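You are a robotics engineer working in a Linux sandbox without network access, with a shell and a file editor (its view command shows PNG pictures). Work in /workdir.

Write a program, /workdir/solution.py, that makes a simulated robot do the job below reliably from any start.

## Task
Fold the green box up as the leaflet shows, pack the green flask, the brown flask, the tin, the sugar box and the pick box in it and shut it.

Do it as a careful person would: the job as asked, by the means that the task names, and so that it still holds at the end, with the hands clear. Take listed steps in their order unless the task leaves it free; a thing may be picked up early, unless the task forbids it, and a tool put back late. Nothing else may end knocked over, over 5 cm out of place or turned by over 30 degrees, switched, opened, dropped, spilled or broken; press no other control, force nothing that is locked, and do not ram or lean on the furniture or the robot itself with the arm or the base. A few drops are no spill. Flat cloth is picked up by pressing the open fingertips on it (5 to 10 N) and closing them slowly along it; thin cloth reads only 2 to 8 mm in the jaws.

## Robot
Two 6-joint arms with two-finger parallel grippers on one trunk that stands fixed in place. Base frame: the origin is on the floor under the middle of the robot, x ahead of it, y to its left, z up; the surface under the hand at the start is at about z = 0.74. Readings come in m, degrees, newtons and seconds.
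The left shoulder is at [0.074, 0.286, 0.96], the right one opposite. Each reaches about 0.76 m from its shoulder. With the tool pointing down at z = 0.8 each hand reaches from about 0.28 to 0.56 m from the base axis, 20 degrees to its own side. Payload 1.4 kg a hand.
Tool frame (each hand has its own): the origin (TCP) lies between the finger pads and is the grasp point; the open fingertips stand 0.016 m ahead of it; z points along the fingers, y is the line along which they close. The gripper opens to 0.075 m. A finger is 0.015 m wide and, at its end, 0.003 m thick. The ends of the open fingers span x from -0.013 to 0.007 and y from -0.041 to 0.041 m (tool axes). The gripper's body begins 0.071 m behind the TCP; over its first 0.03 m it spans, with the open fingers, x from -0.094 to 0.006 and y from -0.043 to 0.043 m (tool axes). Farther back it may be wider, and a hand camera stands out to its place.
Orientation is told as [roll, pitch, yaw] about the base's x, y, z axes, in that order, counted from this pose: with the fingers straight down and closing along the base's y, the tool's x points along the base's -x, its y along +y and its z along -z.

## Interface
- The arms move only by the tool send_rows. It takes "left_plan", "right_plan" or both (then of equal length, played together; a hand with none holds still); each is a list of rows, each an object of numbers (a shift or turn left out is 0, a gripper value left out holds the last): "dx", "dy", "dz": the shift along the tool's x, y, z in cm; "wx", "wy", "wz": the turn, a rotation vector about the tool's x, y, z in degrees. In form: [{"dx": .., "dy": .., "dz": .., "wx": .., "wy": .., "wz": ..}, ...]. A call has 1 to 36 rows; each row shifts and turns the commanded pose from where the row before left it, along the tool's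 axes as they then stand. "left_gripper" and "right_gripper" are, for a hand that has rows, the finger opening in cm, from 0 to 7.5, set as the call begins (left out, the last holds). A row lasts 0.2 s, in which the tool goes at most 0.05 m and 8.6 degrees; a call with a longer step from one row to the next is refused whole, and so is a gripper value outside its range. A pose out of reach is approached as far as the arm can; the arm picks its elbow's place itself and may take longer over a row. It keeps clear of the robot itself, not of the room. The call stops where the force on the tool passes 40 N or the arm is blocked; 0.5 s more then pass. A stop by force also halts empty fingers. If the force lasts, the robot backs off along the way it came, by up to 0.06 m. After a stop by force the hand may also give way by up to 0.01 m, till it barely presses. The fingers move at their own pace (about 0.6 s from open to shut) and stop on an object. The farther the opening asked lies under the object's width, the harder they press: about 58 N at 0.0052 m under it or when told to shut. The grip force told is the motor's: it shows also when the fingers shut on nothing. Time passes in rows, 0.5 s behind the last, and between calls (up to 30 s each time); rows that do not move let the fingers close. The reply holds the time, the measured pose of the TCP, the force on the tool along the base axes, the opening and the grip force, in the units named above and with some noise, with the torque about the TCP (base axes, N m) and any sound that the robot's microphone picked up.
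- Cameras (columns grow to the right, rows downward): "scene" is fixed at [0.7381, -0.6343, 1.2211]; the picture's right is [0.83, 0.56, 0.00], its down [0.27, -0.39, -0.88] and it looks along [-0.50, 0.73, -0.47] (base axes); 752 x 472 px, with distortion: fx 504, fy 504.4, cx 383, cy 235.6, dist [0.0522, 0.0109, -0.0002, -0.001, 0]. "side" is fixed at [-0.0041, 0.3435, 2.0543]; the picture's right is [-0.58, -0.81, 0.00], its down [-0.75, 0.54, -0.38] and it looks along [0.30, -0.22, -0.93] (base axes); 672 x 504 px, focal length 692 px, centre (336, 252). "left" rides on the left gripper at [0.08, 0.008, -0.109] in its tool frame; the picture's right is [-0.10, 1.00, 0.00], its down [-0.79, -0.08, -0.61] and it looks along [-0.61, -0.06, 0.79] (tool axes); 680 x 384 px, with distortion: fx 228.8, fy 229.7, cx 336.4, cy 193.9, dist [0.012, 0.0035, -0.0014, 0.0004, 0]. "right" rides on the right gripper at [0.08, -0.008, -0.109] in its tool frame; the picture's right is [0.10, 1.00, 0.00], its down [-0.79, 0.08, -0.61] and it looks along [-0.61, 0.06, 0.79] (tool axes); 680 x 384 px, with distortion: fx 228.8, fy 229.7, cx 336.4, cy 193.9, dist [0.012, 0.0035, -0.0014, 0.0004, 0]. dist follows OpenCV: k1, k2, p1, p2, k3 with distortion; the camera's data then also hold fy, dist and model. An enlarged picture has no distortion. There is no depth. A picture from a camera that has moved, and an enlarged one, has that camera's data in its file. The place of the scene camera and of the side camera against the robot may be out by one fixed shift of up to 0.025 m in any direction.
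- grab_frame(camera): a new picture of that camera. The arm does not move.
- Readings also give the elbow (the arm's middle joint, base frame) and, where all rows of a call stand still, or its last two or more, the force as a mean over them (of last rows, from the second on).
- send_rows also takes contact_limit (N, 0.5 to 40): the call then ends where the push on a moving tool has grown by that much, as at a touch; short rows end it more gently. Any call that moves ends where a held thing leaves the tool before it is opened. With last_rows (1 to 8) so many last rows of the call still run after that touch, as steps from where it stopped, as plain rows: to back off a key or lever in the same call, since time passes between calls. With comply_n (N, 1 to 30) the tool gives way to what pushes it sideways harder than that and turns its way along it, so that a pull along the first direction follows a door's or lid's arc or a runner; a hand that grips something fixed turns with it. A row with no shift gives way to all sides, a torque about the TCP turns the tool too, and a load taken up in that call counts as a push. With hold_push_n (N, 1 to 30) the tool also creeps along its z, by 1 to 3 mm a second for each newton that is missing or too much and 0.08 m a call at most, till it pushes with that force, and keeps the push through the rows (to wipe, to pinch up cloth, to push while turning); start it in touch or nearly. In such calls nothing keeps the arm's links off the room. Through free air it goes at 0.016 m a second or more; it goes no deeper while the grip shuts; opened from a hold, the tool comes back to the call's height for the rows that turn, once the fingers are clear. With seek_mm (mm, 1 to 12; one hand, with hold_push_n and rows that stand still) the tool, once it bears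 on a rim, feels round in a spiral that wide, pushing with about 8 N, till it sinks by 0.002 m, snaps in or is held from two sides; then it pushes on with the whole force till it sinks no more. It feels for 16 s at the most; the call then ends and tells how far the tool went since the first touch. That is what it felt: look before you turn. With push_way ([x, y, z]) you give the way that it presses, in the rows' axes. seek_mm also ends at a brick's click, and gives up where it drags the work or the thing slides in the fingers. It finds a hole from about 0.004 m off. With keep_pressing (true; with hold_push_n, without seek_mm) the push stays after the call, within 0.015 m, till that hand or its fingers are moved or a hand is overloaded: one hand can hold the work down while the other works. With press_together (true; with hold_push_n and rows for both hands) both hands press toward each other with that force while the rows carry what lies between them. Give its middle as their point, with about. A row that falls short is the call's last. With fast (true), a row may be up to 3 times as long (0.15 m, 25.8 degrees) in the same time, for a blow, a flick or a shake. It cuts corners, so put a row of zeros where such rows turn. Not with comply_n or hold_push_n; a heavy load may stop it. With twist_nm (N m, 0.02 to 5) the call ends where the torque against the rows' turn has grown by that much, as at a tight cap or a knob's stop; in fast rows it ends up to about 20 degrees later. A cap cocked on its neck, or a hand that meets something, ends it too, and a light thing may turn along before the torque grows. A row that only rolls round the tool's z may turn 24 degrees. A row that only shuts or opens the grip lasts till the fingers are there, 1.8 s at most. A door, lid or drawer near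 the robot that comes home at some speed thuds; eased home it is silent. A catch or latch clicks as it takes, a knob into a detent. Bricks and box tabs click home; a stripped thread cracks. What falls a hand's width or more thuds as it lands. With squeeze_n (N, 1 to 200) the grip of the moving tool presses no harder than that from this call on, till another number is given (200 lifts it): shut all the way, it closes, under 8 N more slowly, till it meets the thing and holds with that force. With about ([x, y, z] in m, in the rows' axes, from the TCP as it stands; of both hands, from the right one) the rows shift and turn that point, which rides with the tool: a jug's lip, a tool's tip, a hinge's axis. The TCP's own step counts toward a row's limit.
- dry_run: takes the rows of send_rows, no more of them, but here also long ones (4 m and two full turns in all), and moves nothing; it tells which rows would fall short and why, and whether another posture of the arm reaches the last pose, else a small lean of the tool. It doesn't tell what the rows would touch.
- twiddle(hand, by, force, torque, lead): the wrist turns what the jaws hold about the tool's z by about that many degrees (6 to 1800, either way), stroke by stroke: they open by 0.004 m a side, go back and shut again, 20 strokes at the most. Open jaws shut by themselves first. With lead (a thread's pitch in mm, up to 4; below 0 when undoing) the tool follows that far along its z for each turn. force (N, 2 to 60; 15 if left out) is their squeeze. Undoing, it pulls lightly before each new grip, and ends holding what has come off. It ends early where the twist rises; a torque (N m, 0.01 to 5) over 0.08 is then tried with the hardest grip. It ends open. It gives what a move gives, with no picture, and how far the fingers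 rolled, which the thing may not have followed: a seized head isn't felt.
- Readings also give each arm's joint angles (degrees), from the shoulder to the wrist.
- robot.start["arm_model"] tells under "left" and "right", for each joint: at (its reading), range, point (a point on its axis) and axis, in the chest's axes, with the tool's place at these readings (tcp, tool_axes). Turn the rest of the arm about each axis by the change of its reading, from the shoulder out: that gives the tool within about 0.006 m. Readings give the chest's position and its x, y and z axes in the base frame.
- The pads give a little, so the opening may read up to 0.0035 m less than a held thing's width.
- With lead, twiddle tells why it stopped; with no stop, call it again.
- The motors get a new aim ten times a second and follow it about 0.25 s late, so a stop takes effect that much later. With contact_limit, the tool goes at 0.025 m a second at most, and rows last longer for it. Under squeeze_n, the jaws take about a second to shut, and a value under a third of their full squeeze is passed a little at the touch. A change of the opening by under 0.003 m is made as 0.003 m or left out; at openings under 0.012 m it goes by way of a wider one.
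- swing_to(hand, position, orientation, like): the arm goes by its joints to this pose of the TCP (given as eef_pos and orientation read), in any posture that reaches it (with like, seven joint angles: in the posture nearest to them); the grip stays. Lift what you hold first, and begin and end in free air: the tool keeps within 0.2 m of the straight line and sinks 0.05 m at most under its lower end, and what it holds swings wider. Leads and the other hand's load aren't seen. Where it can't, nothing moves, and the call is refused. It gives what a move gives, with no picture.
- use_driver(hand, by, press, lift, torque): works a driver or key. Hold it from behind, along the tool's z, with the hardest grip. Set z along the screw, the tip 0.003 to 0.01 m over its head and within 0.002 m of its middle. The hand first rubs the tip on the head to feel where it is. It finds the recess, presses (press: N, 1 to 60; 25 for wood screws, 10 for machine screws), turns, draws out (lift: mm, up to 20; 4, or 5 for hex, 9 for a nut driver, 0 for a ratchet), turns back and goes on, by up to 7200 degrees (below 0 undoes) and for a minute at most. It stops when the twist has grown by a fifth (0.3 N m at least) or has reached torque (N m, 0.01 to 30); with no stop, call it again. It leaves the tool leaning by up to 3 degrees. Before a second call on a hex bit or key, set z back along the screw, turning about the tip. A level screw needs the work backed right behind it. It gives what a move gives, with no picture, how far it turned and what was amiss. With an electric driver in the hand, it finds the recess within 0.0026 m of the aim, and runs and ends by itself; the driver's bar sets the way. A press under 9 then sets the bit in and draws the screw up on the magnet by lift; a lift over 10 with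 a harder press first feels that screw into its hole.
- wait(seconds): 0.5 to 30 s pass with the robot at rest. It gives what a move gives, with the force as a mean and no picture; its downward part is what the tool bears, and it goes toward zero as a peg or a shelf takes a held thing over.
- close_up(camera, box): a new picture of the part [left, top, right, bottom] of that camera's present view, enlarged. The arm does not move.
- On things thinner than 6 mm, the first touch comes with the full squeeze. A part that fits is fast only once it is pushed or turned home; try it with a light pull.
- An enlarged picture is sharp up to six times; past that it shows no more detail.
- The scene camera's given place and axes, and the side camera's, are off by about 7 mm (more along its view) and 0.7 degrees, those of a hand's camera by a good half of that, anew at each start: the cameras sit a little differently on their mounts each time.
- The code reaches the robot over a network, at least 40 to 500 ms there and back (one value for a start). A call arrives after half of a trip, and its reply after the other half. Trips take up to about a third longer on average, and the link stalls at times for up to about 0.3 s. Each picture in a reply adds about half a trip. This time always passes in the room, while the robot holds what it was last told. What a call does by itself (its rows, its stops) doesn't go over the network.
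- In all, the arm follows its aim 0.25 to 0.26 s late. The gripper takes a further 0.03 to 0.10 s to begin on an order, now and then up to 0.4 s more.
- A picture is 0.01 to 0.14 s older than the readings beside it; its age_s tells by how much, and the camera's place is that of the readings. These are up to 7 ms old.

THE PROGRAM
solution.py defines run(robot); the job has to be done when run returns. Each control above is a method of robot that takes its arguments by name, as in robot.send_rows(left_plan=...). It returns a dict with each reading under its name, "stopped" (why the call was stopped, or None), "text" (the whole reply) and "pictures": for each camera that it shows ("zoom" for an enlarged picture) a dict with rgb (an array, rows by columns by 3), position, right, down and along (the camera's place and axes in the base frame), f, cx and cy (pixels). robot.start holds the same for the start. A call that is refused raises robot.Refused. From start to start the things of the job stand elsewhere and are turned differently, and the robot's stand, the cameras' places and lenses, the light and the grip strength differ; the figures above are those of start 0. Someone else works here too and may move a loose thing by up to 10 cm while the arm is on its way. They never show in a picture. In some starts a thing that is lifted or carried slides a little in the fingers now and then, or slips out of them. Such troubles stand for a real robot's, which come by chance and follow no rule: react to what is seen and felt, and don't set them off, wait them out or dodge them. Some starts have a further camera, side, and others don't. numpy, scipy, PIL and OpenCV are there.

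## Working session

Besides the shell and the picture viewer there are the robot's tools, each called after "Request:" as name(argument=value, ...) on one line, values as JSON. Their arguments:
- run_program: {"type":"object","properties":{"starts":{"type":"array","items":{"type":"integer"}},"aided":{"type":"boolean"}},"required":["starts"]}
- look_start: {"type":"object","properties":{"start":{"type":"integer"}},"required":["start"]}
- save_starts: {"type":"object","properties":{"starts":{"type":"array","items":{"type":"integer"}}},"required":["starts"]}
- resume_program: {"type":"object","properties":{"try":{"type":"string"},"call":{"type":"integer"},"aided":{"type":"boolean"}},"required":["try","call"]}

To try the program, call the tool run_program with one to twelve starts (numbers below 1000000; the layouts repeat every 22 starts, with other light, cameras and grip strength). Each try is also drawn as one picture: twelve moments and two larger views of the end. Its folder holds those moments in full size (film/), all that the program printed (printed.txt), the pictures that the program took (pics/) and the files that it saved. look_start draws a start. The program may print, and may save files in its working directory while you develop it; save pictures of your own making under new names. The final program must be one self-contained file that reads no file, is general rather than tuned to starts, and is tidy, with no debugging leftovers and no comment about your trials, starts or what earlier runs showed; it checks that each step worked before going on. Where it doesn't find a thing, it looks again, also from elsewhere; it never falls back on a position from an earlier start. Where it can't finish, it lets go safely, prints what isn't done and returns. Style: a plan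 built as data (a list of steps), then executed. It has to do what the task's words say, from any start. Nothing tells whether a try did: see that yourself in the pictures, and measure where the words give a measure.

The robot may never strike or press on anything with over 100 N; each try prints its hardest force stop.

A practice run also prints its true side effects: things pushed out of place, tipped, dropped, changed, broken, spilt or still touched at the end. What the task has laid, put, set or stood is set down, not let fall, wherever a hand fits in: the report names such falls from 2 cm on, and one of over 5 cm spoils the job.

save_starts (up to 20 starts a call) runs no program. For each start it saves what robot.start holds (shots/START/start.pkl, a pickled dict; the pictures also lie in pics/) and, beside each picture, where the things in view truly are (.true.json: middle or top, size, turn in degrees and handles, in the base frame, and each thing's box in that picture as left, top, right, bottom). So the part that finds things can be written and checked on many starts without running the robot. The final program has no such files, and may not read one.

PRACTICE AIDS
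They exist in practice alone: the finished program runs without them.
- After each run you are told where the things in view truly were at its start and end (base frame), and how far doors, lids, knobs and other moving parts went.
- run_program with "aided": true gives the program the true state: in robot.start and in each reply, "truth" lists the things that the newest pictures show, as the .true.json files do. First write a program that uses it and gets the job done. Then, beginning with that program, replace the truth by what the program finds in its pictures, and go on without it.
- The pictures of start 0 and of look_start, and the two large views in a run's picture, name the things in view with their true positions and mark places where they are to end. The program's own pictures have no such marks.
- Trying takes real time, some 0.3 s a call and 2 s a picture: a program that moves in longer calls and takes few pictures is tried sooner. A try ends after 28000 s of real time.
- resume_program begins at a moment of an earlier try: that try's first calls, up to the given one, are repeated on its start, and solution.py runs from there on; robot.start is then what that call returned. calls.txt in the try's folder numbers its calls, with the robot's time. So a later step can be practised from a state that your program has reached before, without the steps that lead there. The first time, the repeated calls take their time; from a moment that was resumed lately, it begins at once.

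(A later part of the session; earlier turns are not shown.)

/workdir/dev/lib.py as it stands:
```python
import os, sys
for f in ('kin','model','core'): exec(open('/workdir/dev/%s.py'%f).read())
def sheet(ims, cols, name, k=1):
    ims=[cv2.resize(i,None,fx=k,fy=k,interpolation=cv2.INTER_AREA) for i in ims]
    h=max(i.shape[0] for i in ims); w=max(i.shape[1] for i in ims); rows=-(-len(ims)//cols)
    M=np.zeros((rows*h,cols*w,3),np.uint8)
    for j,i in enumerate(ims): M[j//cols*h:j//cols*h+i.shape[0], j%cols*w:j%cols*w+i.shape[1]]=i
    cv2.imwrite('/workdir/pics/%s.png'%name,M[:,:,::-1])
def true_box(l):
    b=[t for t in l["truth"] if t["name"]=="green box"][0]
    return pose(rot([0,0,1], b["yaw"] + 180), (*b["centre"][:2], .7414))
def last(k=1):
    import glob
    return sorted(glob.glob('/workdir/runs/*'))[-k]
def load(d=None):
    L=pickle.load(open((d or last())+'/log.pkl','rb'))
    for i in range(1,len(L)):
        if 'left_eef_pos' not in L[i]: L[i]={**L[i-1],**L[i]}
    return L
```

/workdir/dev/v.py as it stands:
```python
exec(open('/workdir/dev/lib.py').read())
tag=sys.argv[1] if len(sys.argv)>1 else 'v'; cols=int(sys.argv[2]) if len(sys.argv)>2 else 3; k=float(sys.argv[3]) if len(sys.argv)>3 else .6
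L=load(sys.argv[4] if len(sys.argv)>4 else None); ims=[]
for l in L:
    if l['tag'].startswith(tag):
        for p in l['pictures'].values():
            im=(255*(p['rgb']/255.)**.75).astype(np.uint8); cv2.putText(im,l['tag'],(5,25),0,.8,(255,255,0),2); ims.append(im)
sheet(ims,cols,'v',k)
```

Request:
resume_program(try="007_start0", call=28, aided=true)

```text
start 0: the program ran to its end; ended at 131 s after 44 calls; force stops 0; side effects: none; picture: runs/011_start0/film.png
truly, at the start (base frame, m): green box middle [0.371, 0.251, 0.741], turned -179.0 degrees; green flask middle [0.387, -0.256, 0.758], turned -86.0 degrees; green box inside top [0.371, 0.249, 0.743], turned -179.0 degrees; brown flask middle [0.311, -0.262, 0.758], turned -86.0 degrees; tin middle [0.519, -0.201, 0.757], turned -86.0 degrees; sugar box middle [0.526, -0.291, 0.758], turned -86.0 degrees; pick box middle [0.456, -0.251, 0.757], turned -86.0 degrees; green box right lid wing middle [0.251, 0.035, 0.741], turned to 0.0 degrees (shut 90.0, open 0.0); green box lid middle [0.373, 0.04, 0.741], turned to 0.0 degrees (shut 90.0, open 0.0); green box right back ear middle [0.239, 0.142, 0.741], turned to 0.0 degrees (shut 90.0, open 0.0); green box back wall middle [0.372, 0.143, 0.741], turned to -0.0 degrees (shut 90.0, open 0.0); green box lid flap middle [0.374, -0.059, 0.741], turned to 0.0 degrees (shut 90.0, open 0.0); kit goods board middle [0.418, -0.254, 0.744], turned -86.0 degrees; green box right side middle [0.238, 0.25, 0.741], turned to 0.0 degrees (shut 90.0, open 0.0); green box left lid wing middle [0.496, 0.038, 0.741], turned to 0.0 degrees (shut 90.0, open 0.0); green box left back ear middle [0.505, 0.145, 0.741], turned to 0.0 degrees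 (shut 90.0, open 0.0)
truly, at the end (base frame, m): green box middle [0.411, 0.254, 0.742], turned 178.0 degrees; green flask middle [0.387, -0.256, 0.758], turned -86.0 degrees; green box inside top [0.411, 0.253, 0.743], turned 178.0 degrees; brown flask middle [0.311, -0.262, 0.758], turned -86.0 degrees; tin middle [0.519, -0.201, 0.757], turned -86.0 degrees; sugar box middle [0.526, -0.291, 0.758], turned -86.0 degrees; pick box middle [0.456, -0.251, 0.757], turned -86.0 degrees; green box left side middle [0.544, 0.25, 0.745], turned to 7.8 degrees (shut 90.0, open 0.0); green box left front ear middle [0.548, 0.357, 0.745], turned to 0.0 degrees (shut 90.0, open 0.0); green box left back ear middle [0.54, 0.142, 0.745], turned to 0.0 degrees (shut 90.0, open 0.0); green box back wall middle [0.407, 0.146, 0.741], turned to -0.0 degrees (shut 90.0, open 0.0); green box front wall middle [0.415, 0.363, 0.742], turned to 0.0 degrees (shut 90.0, open 0.0); box leaflet middle [0.683, 0.213, 0.873], turned -92.0 degrees; green box wall top middle [0.416, 0.392, 0.742], turned to -0.0 degrees (shut 90.0, open 0.0); green box inner wall middle [0.417, 0.422, 0.742], turned to 0.0 degrees (shut 90.0, open 0.0); green box left lid wing middle [0.526, 0.036, 0.742], turned to 0.3 degrees (shut 90.0, open 0.0)
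truly, parts that move: green box right lid wing turns from 90 (shut) to 0 (open) degrees: 0 at the start, 0 to 0 on the way, 0 at the end; green box lid turns from 90 (shut) to 0 (open) degrees: 0 at the start, 0 to 0 on the way, 0 at the end; green box right back ear turns from 90 (shut) to 0 (open) degrees: 0 at the start, 0 to 0 on the way, 0 at the end; green box back wall turns from 90 (shut) to 0 (open) degrees: -0 at the start, -0 to -0 on the way, -0 at the end; green box lid flap turns from 90 (shut) to 0 (open) degrees: 0 at the start, 0 to 0 on the way, 0 at the end; green box right side turns from 90 (shut) to 0 (open) degrees: 0 at the start, 0 to 0 on the way, 0 at the end; green box left lid wing turns from 90 (shut) to 0 (open) degrees: 0 at the start, 0 to 0.3 on the way, 0.3 at the end; green box left back ear turns from 90 (shut) to 0 (open) degrees: 0 at the start, 0 to 0 on the way, 0 at the end
press l tip [124.   1.  -4.] err [-3.  1. -3.] F [2.0, -1.4, 15.1] w 74.6 0N | box [0.371, 0.251, 0.741] -179.0 t0
close l tip [127.  -1.  -2.] err [ 2. -1. -2.] F [7.5, -0.6, 8.3] w 66.8 6N | box [0.371, 0.251, 0.741] -179.0 t0
roll l tip [118.  -2.  10.] err [ 1. -2. -2.] F [5.2, 0.3, 5.7] w 55.1 0N | box [0.371, 0.251, 0.741] -179.0 t0
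press l tip [123.  -1.  -5.] err [-2. -0. -4.] F [0.9, -1.6, 18.0] w 74.6 0N | box [0.369, 0.25, 0.742] -179.0 t0
close l tip [125.  -2.  -3.] err [ 2. -1. -3.] F [5.7, -0.7, 11.7] w 67.1 9N | box [0.369, 0.25, 0.741] -179.0 t0, far side=1
roll l tip [114.  -5.   9.] err [-1. -3. -3.] F [5.5, -0.8, 10.6] w 54.6 0N | box [0.369, 0.25, 0.741] -179.0 t0
press l tip [121.  -1.  -6.] err [-3. -0. -5.] F [-2.9, -0.7, 22.7] w 74.6 0N | box [0.368, 0.25, 0.742] -179.0 t0
close l tip [123.  -2.  -4.] err [ 1. -1. -4.] F [3.0, -1.4, 16.2] w 69.2 15N | box [0.369, 0.25, 0.741] -179.0 t0, far side=1
roll l tip [112.  -4.   7.] err [-2. -3. -5.] F [4.6, 1.0, 13.2] w 56.4 0N | box [0.366, 0.25, 0.741] -179.0 t0, far side=10
28 0.045 l tip [112.  -4.  12.] err [ 1. -3.  0.] F [4.7, -0.5, 4.6] w 46.0 0N | box [0.366, 0.25, 0.741] -179.0 t0, far side=10
28 0.030 l tip [107.  -3.  10.] err [ 3. -2.  1.] F [4.2, -1.6, 1.4] w 33.0 0N | box [0.366, 0.25, 0.741] -179.0 t0, far side=10
28 0.020 l tip [101.  -3.   6.] err [ 1. -2.  0.] F [5.0, -0.3, 2.3] w 19.8 0N | box [0.366, 0.25, 0.741] -179.0 t0, far side=10
28 0.012 l tip [98. -3.  5.] err [ 2. -2.  0.] F [4.3, -1.2, 2.8] w 10.7 0N | box [0.365, 0.25, 0.741] -179.0 t0, far side=10
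38 0.012 l tip [95. -3.  4.] err [-1. -2. -1.] F [-0.3, 0.1, 11.0] w 10.7 0N | box [0.364, 0.25, 0.741] -179.0 t0, far side=10
45 0.012 l tip [94. -3.  5.] err [-1. -2. -0.] F [0.0, -0.8, 10.3] w 10.7 0N | box [0.364, 0.25, 0.741] -179.0 t0, far side=10
back l tip [106.  -0.  -1.] err [ 3.  1. -2.] F [-5.7, 0.6, 5.1] w 19.5 0N | box [0.369, 0.25, 0.742] -179.0 t0, far side=4
open l tip [125.  -1.   2.] err [ 1. -0.  0.] F [-7.0, 1.2, 1.4] w 74.9 0N | box [0.411, 0.254, 0.742] 178.0 t0, far side=7
up l tip [125.   0.  88.] err [ 1.  1. -2.] F [-0.2, -0.9, -3.4] w 74.9 0N | box [0.411, 0.254, 0.742] 178.0 t0, far side=8
wait l tip [126.   0.  90.] err [ 1.  1. -0.] F [-0.5, -1.1, -2.8] w 74.9 0N | box [0.411, 0.254, 0.742] 178.0 t0, far side=8
wait l tip [127.   1.  91.] err [2. 2. 1.] F [2.1, -1.1, -2.2] w 74.9 0N | box [0.411, 0.254, 0.742] 178.0 t0, far side=8
```

```bash
cd /workdir; python3 dev/v.py v 4 .45
```

```text
(no output)
```

View /workdir/pics/v.png

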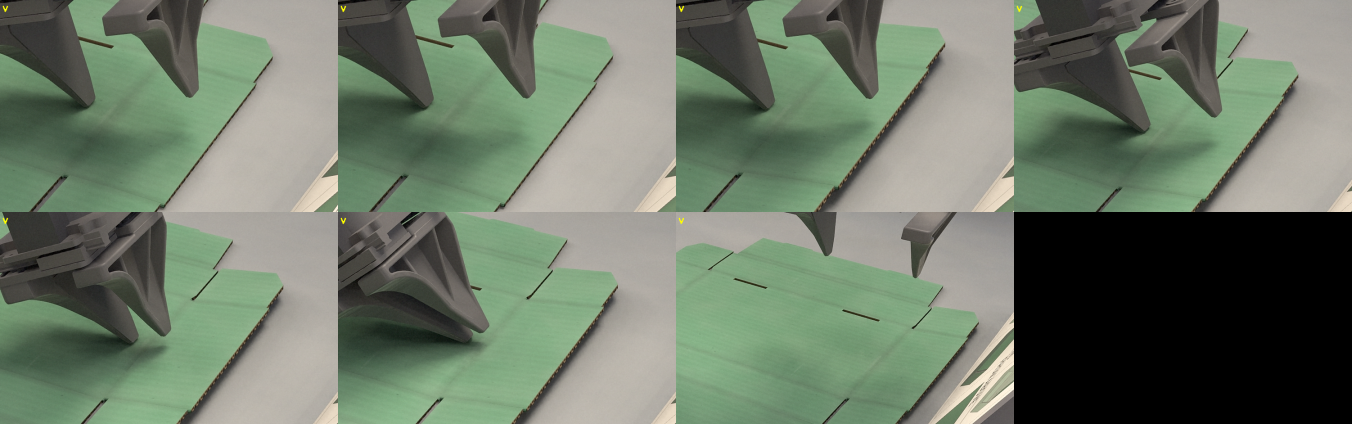

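```bash
cd /workdir && ls -la . dev runs && wc -l dev/*.py
```

```text
.:
total 64
drwxr-xr-x  7 agent agent  4096 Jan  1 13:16 .
drwxr-xr-x 22 root  root   4096 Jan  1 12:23 ..
drwxr-xr-x  2 agent agent  4096 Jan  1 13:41 dev
drwxr-xr-x  2 agent agent  4096 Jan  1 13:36 pics
drwxr-xr-x 12 agent agent  4096 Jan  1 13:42 runs
drwxr-xr-x 22 agent agent  4096 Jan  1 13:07 shots
-rw-r--r--  1 agent agent 28875 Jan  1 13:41 solution.py
drwxr-xr-x  3 agent agent  4096 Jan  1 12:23 start0

dev:
total 60
drwxr-xr-x 2 agent agent  4096 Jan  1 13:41 .
drwxr-xr-x 7 agent agent  4096 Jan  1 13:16 ..
-rw-r--r-- 1 agent agent 12201 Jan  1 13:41 core.py
-rw-r--r-- 1 agent agent   515 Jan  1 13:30 e1.py
-rw-r--r-- 1 agent agent  1845 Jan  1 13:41 e2.py
-rw-r--r-- 1 agent agent  3982 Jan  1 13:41 exp.py
-rw-r--r-- 1 agent agent  3682 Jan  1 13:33 kin.py
-rw-r--r-- 1 agent agent   903 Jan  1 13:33 lib.py
-rwxr-xr-x 1 agent agent    95 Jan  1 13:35 mk.sh
-rw-r--r-- 1 agent agent  1882 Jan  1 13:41 mock.py
-rw-r--r-- 1 agent agent  7165 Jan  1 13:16 model.py
-rw-r--r-- 1 agent agent   475 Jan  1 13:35 v.py

runs:
total 48
drwxr-xr-x 12 agent agent 4096 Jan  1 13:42 .
drwxr-xr-x  7 agent agent 4096 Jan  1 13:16 ..
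drwxr-xr-x  4 agent agent 4096 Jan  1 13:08 002_start0
drwxr-xr-x  4 agent agent 4096 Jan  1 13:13 003_start0
drwxr-xr-x  4 agent agent 4096 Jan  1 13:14 004_start12
drwxr-xr-x  4 agent agent 4096 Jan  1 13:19 005_start19
drwxr-xr-x  4 agent agent 4096 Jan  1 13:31 006_start19
drwxr-xr-x  4 agent agent 4096 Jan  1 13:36 007_start0
drwxr-xr-x  4 agent agent 4096 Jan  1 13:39 008_start0
drwxr-xr-x  4 agent agent 4096 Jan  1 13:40 009_start0
drwxr-xr-x  3 agent agent 4096 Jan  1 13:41 010_start0
drwxr-xr-x  4 agent agent 4096 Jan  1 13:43 011_start0
  190 dev/core.py
    7 dev/e1.py
   24 dev/e2.py
   53 dev/exp.py
   74 dev/kin.py
   19 dev/lib.py
   31 dev/mock.py
  118 dev/model.py
    8 dev/v.py
  524 total
```

```bash
cd /workdir && cat dev/kin.py dev/model.py
```

```text
import numpy as np, cv2, time, pickle
from scipy import ndimage
from scipy.optimize import least_squares
from scipy.spatial.transform import Rotation as Rot
np.set_printoptions(precision=4, suppress=True, linewidth=170)
HANDS = ("left", "right")
DOWN = np.diag([-1.0, 1.0, -1.0])
def unit(v):
    v = np.asarray(v, float); return v / np.linalg.norm(v)
def rot(axis, deg):
    return Rot.from_rotvec(unit(axis) * np.radians(deg)).as_matrix()
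def pose(R=np.eye(3), p=(0, 0, 0)):
    T = np.eye(4); T[:3, :3] = R; T[:3, 3] = p; return T
def inv(T):
    return pose(T[:3, :3].T, -T[:3, :3].T @ T[:3, 3])
def apply(T, p):
    return np.asarray(p, float) @ T[:3, :3].T + T[:3, 3]
def rotvec(R):
    return np.degrees(Rot.from_matrix(R).as_rotvec())
def rpy(o):
    return Rot.from_euler("xyz", o, degrees=True).as_matrix() @ DOWN
def read_pose(r, h):
    return pose(rpy(r[h + "_orientation"]), r[h + "_eef_pos"])
def blend(A, B, t):
    w = Rot.from_matrix(A[:3, :3].T @ B[:3, :3]).as_rotvec()
    return pose(A[:3, :3] @ Rot.from_rotvec(w * t).as_matrix(), A[:3, 3] * (1 - t) + B[:3, 3] * t)
LIM = np.array([[-148, 173], [-88, 118], [2, 175], [-88, 88], [2, 178], [-118, 118.]])
def chain(h):
    s = 1 if h == "left" else -1
    P = np.array([[.06, .3*s, .96], [.08, .3*s, .96], [.08, .3*s, 1.224], [.02, .3*s, 1.469], [.02, .3*s, 1.543], [.02, .3*s, 1.543]])
    A = np.array([[0, 0, -s], [0, 1, 0], [0, 1, 0], [0, 1, 0], [-s, 0, 0], [0, 1, 0.]])
    T = pose(np.array([[1, 0, 0], [0, 0, s], [0, -s, 0.]]).T, [.064, .1337*s, 1.543])
    return P, A, T
def fk(h, q, full=False):
    P, A, T = chain(h); M = np.eye(4); pts = []; ax = []
    for p, a, t in zip(P, A, q):
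        pts.append(apply(M, p)); ax.append(M[:3, :3] @ a)
        R = rot(a, t); M = M @ pose(R, p - R @ p)
    return (M @ T, np.array(pts), np.array(ax)) if full else M @ T
def ik(h, T):
    s = 1 if h == "left" else -1
    x, z = T[:3, 0], T[:3, 2]
    W = T[:3, 3] - .044 * x - .1663 * z - [.06, .3 * s, .96]
    az = np.arctan2(W[1], W[0]); e = np.array([np.cos(az), np.sin(az), 0]); n = np.array([-e[1], e[0], 0])
    phi = np.arctan2(z @ e, z[2])
    if phi < -1: phi += 2*np.pi
    q5 = np.degrees(np.arccos(np.clip(-s * (z @ n), -1, 1)))
    r, hh = W @ e - .02 - .074 * np.sin(phi), W[2] - .074 * np.cos(phi)
    l1, l2 = .264, np.hypot(.06, .245); d = np.hypot(r, hh)
    c = (d*d - l1*l1 - l2*l2) / (2*l1*l2)
    b = np.arccos(np.clip(c, -1, 1))
    q2 = np.arctan2(r, hh) - np.arctan2(l2*np.sin(b), l1 + l2*np.cos(b))
    q3 = b + np.arctan2(.06, .245)
    a5 = np.cos(phi) * e - np.sin(phi) * np.array([0, 0, 1.])
    q6 = np.degrees(np.arctan2(np.cross(a5, x) @ (-s * z), a5 @ x))
    q = np.array([-s*np.degrees(az), np.degrees(q2), np.degrees(q3), np.degrees(phi - q2 - q3), q5, q6])
    margin = min((q - LIM[:, 0]).min(), (LIM[:, 1] - q).min(), (l1 + l2 - d) * 1000)
    return q, margin
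def joints(r, h):
    return np.delete(r[h + "_joint angles"], 2)
def tool(z, x):
    z = unit(z); x = np.asarray(x, float); x = unit(x - z * (x @ z))
    return np.column_stack([x, np.cross(z, x), z])
def cam_pose(pic):
    R = np.column_stack([pic["right"], pic["down"], pic["along"]])
    U, _, V = np.linalg.svd(R)
    return pose(U @ V, pic["position"])
def project(pic, P, C=None):
    Q = apply(inv(cam_pose(pic) if C is None else C), P)
    z = np.maximum(Q[..., 2], 1e-4); x, y = Q[..., 0] / z, Q[..., 1] / z
    k1, k2, p1, p2, k3 = pic.get("dist", (0,) * 5)
    r = np.minimum(x*x + y*y, 9); k = 1 + r * (k1 + r * (k2 + r * k3))
    x, y = x*k + 2*p1*x*y + p2*(r + 2*x*x), y*k + p1*(r + 2*y*y) + 2*p2*x*y
    return np.stack([pic["f"] * x + pic["cx"], pic.get("fy", pic["f"]) * y + pic["cy"]], -1)
TABLE = 0.74
THICK = 0.0028
def _mirror(half):
    return half + [(-u, v) for u, v in half[::-1]]
def _panels():
    P = {"base": (None, None, None, _mirror([(106.4, -81.6), (106.4, 81.8)])),
         "front": ("base", (0, 81.8), (1, 0), _mirror([(107.8, 81.8), (107.8, 135)])),
         "top": ("front", (0, 135), (1, 0), _mirror([(103.6, 135), (103.6, 142)])),
         "inner": ("top", (0, 142), (1, 0), _mirror([(103.3, 142), (100.3, 192.2), (77, 192.2), (74.5, 195.5), (44, 195.5), (41.5, 192.2)])),
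         "back": ("base", (0, -81.6), (-1, 0), _mirror([(106.4, -134.6), (106.4, -81.6)])),
         "lid": ("back", (0, -134.6), (-1, 0), _mirror([(102.4, -287.5), (102.4, -134.6)])),
         "flap": ("lid", (0, -287.5), (-1, 0), _mirror([(85.3, -331.5), (98, -287.5)]))}
    for n, s in (("far", 1), ("near", -1)):
        def side(points): return [(s * u, v) for u, v in points][::s]
        P[n] = ("base", (s * 106.4, 0), (0, -s), side([(106.4, -78.3), (159.5, -78.3), (159.5, 78.3), (106.4, 78.3)]))
        P[n + " front ear"] = (n, (s * 133, 78.3), (1, 0), side([(110, 78.3), (157.5, 78.3), (157.5, 118), (147.5, 138), (110, 138)]))
        P[n + " back ear"] = (n, (s * 133, -78.3), (-1, 0), side([(110, -138), (147.5, -138), (157.5, -118), (157.5, -78.3), (110, -78.3)]))
        P[n + " wing"] = ("lid", (s * 101.9, -211), (0, -s), side([(101.9, -280.7), (146.8, -262), (146.8, -189.5), (137.5, -171), (129, -158), (120, -148.8), (110.5, -142.8), (101.9, -140.8)]))
    return P
PANELS = _panels()
OUTLINE = {n: np.array([(u / 1000, v / 1000, 0) for u, v in p[3]]) for n, p in PANELS.items()}
def frames(B, angles):
    F = {"base": B}
    for n, (parent, at, axis, _) in PANELS.items():
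        if parent:
            R = rot((*axis, 0), angles.get(n, 0)); c = np.array([*at, 0]) / 1000
            F[n] = F[parent] @ pose(R, c - R @ c)
    return F
def inside(poly, P):
    a, b = poly[:, None, :2], np.roll(poly, -1, 0)[:, None, :2]
    x, y = P[None, :, 0], P[None, :, 1]
    cross = ((a[..., 1] > y) != (b[..., 1] > y)) & (x < (b[..., 0] - a[..., 0]) * (y - a[..., 1]) / (b[..., 1] - a[..., 1] + 1e-12) + a[..., 0])
    return cross.sum(0) % 2 == 1
def hits(F, eye, P):
    """For rays from eye through P: per panel the ray parameter of the hit (inf if none)."""
    out = []
    for n in PANELS:
        I = inv(F[n]); e = apply(I, eye); d = apply(I, P) - e
        t = -e[2] / np.where(np.abs(d[:, 2]) < 1e-9, 1e-9, d[:, 2])
        out.append(np.where((t > 0) & inside(OUTLINE[n], e + d * t[:, None]), t, np.inf))
    return np.array(out)
def _samples(gap=0.006):
    S = []
    for i, (n, poly) in enumerate(OUTLINE.items()):
        for a, b in zip(poly, np.roll(poly, -1, 0)):
            L = np.linalg.norm(b - a); k = int(round(L / gap))
            if L < 0.008: continue
            t = (b - a) / L
            for s in (np.arange(k) + .5) / k:
                S.append((i, *(a + (b - a) * s), *t, t[1], -t[0], 0))
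    S = np.array(S)
    return S[:, 0].astype(int), S[:, 1:4], S[:, 4:7], S[:, 7:10]
S_PANEL, S_POINT, S_ALONG, S_OUT = _samples()
def greenness(rgb):
    f = cv2.GaussianBlur(rgb.astype(np.float32), (0, 0), 0.7)
    return f[..., 1] - 0.5 * (f[..., 0] + f[..., 2])
def draw_model(pic, F, C=None, colour=(255, 0, 255), im=None, k=1):
    im = cv2.resize(pic["rgb"], None, fx=k, fy=k, interpolation=cv2.INTER_CUBIC) if im is None else im
    C = cam_pose(pic) if C is None else C
    T = np.array(list(F[n] for n in PANELS))[S_PANEL]
    up = np.sign(np.einsum("ni,ni->n", C[:3, 3] - T[:, :3, 3], T[:, :3, 2]))
    P = np.einsum("nij,nj->ni", T[:, :3, :3], S_POINT) + T[:, :3, 3] + T[:, :3, 2] * up[:, None] * THICK / 2
    vis = (hits(F, C[:3, 3], P).min(0) > 0.995) & (apply(inv(C), P)[:, 2] > .02)
    for x, y in (project(pic, P[vis], C) + .5) * k - .5:
        if abs(x) < 5000 and abs(y) < 5000: cv2.circle(im, (int(round(x)), int(round(y))), 1, colour, -1)
    return im
def nudge(T, d):
    return T @ pose(Rot.from_rotvec(d[3:]).as_matrix(), d[:3])
def edge_matches(pic, C, F, reach):
    """Outline samples that stand against something not green, and the green border found near each."""
    if "green" not in pic:
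        pic["green"] = greenness(pic["rgb"])
    G = pic["green"]; H, W = G.shape; eye = C[:3, 3]
    T = np.array([F[n] for n in PANELS])[S_PANEL]
    up = np.sign(np.einsum("ni,ni->n", eye - T[:, :3, 3], T[:, :3, 2]))
    local = S_POINT + np.outer(up, [0, 0, THICK / 2])
    P, A, O = [np.einsum("nij,nj->ni", T[:, :3, :3], v) for v in (local, S_ALONG, S_OUT)]
    P = P + T[:, :3, 3]
    xy = project(pic, P, C); t = project(pic, P + A * 1e-3, C) - xy
    n = np.column_stack([t[:, 1], -t[:, 0]]); n /= np.linalg.norm(n, axis=1)[:, None] + 1e-12
    o = np.einsum("ni,ni->n", project(pic, P + O * 1e-3, C) - xy, n); n *= np.sign(o)[:, None]
    ray = P - eye; dist = np.linalg.norm(ray, axis=1)
    N = np.cross(A, ray); N /= np.linalg.norm(N, axis=1)[:, None] + 1e-12; N *= np.sign(np.einsum("ni,ni->n", N, O))[:, None]
    ok = (apply(inv(C), P)[:, 2] > .03) & (xy[:, 0] > 3) & (xy[:, 0] < W - 4) & (xy[:, 1] > 3) & (xy[:, 1] < H - 4)
    idx = np.flatnonzero(ok)
    if len(idx):
        gap = np.maximum(.004, 3 * dist[idx] / pic["f"])[:, None]
        free = np.isinf(hits(F, eye, P[idx] + N[idx] * gap).min(0)) & np.isinf(hits(F, eye, P[idx] + N[idx] * gap * 2).min(0))
        idx = idx[free]
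    if not len(idx):
        return idx, local[idx], xy[idx], n[idx], np.zeros(0), 0
    s = np.arange(-reach - 3, reach + 3.01, .5)
    Q = (xy[idx, None] + n[idx, None] * s[None, :, None]).astype(np.float32)
    prof = cv2.remap(G, Q[..., 0], Q[..., 1], cv2.INTER_LINEAR, borderMode=cv2.BORDER_REPLICATE)
    drop = prof[:, :-4] - prof[:, 4:]; s2 = s[2:-2]
    level = np.maximum(np.percentile(prof[:, :6], 70), 8)
    score = drop * np.exp(-0.5 * (s2 / (reach * .8 + 1)) ** 2)
    j = np.clip(score.argmax(1), 1, len(s2) - 2); r = np.arange(len(idx))
    a, b, c = drop[r, j - 1], drop[r, j], drop[r, j + 1]
    off = s2[j] + .5 * np.clip(.5 * (a - c) / np.minimum(a - 2 * b + c, -1e-6), -1, 1)
    good = b > 0.15 * level
    total = len(idx); idx = idx[good]
    return idx, local[idx], xy[idx] + n[idx] * off[good, None], n[idx], np.minimum(b[good] / (.4 * level), 1), total
def fit_camera(pic, F, C, reaches=(24, 16, 10, 6, 4, 3, 3), prior=(.02, .1)):
    C0 = C
    for reach in reaches:
        idx, local, target, n, w, total = edge_matches(pic, C, F, reach)
        if len(idx) < 10: return C, 0, 99
        T = np.array([F[k] for k in PANELS])[S_PANEL[idx]]
        P = np.einsum("nij,nj->ni", T[:, :3, :3], local) + T[:, :3, 3]
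        def res(C): return np.einsum("ni,ni->n", project(pic, P, C) - target, n)
        for it in range(4):
            r = res(C); J = np.column_stack([(res(nudge(C, e * 1e-5)) - r) / 1e-5 for e in np.eye(6)])
            ww = w / (1 + (r / (reach / 4)) ** 2) ** 2
            D = inv(C0) @ C; d0 = np.r_[D[:3, 3], np.radians(rotvec(D[:3, :3]))]; L = np.diag(np.repeat(prior, 3) ** -2.)
            C = nudge(C, -np.linalg.solve(J.T @ (J * ww[:, None]) + L, J.T @ (ww * r) + L @ d0))
    r = res(C)
    return C, int((np.abs(r) < 1).sum()), total
```

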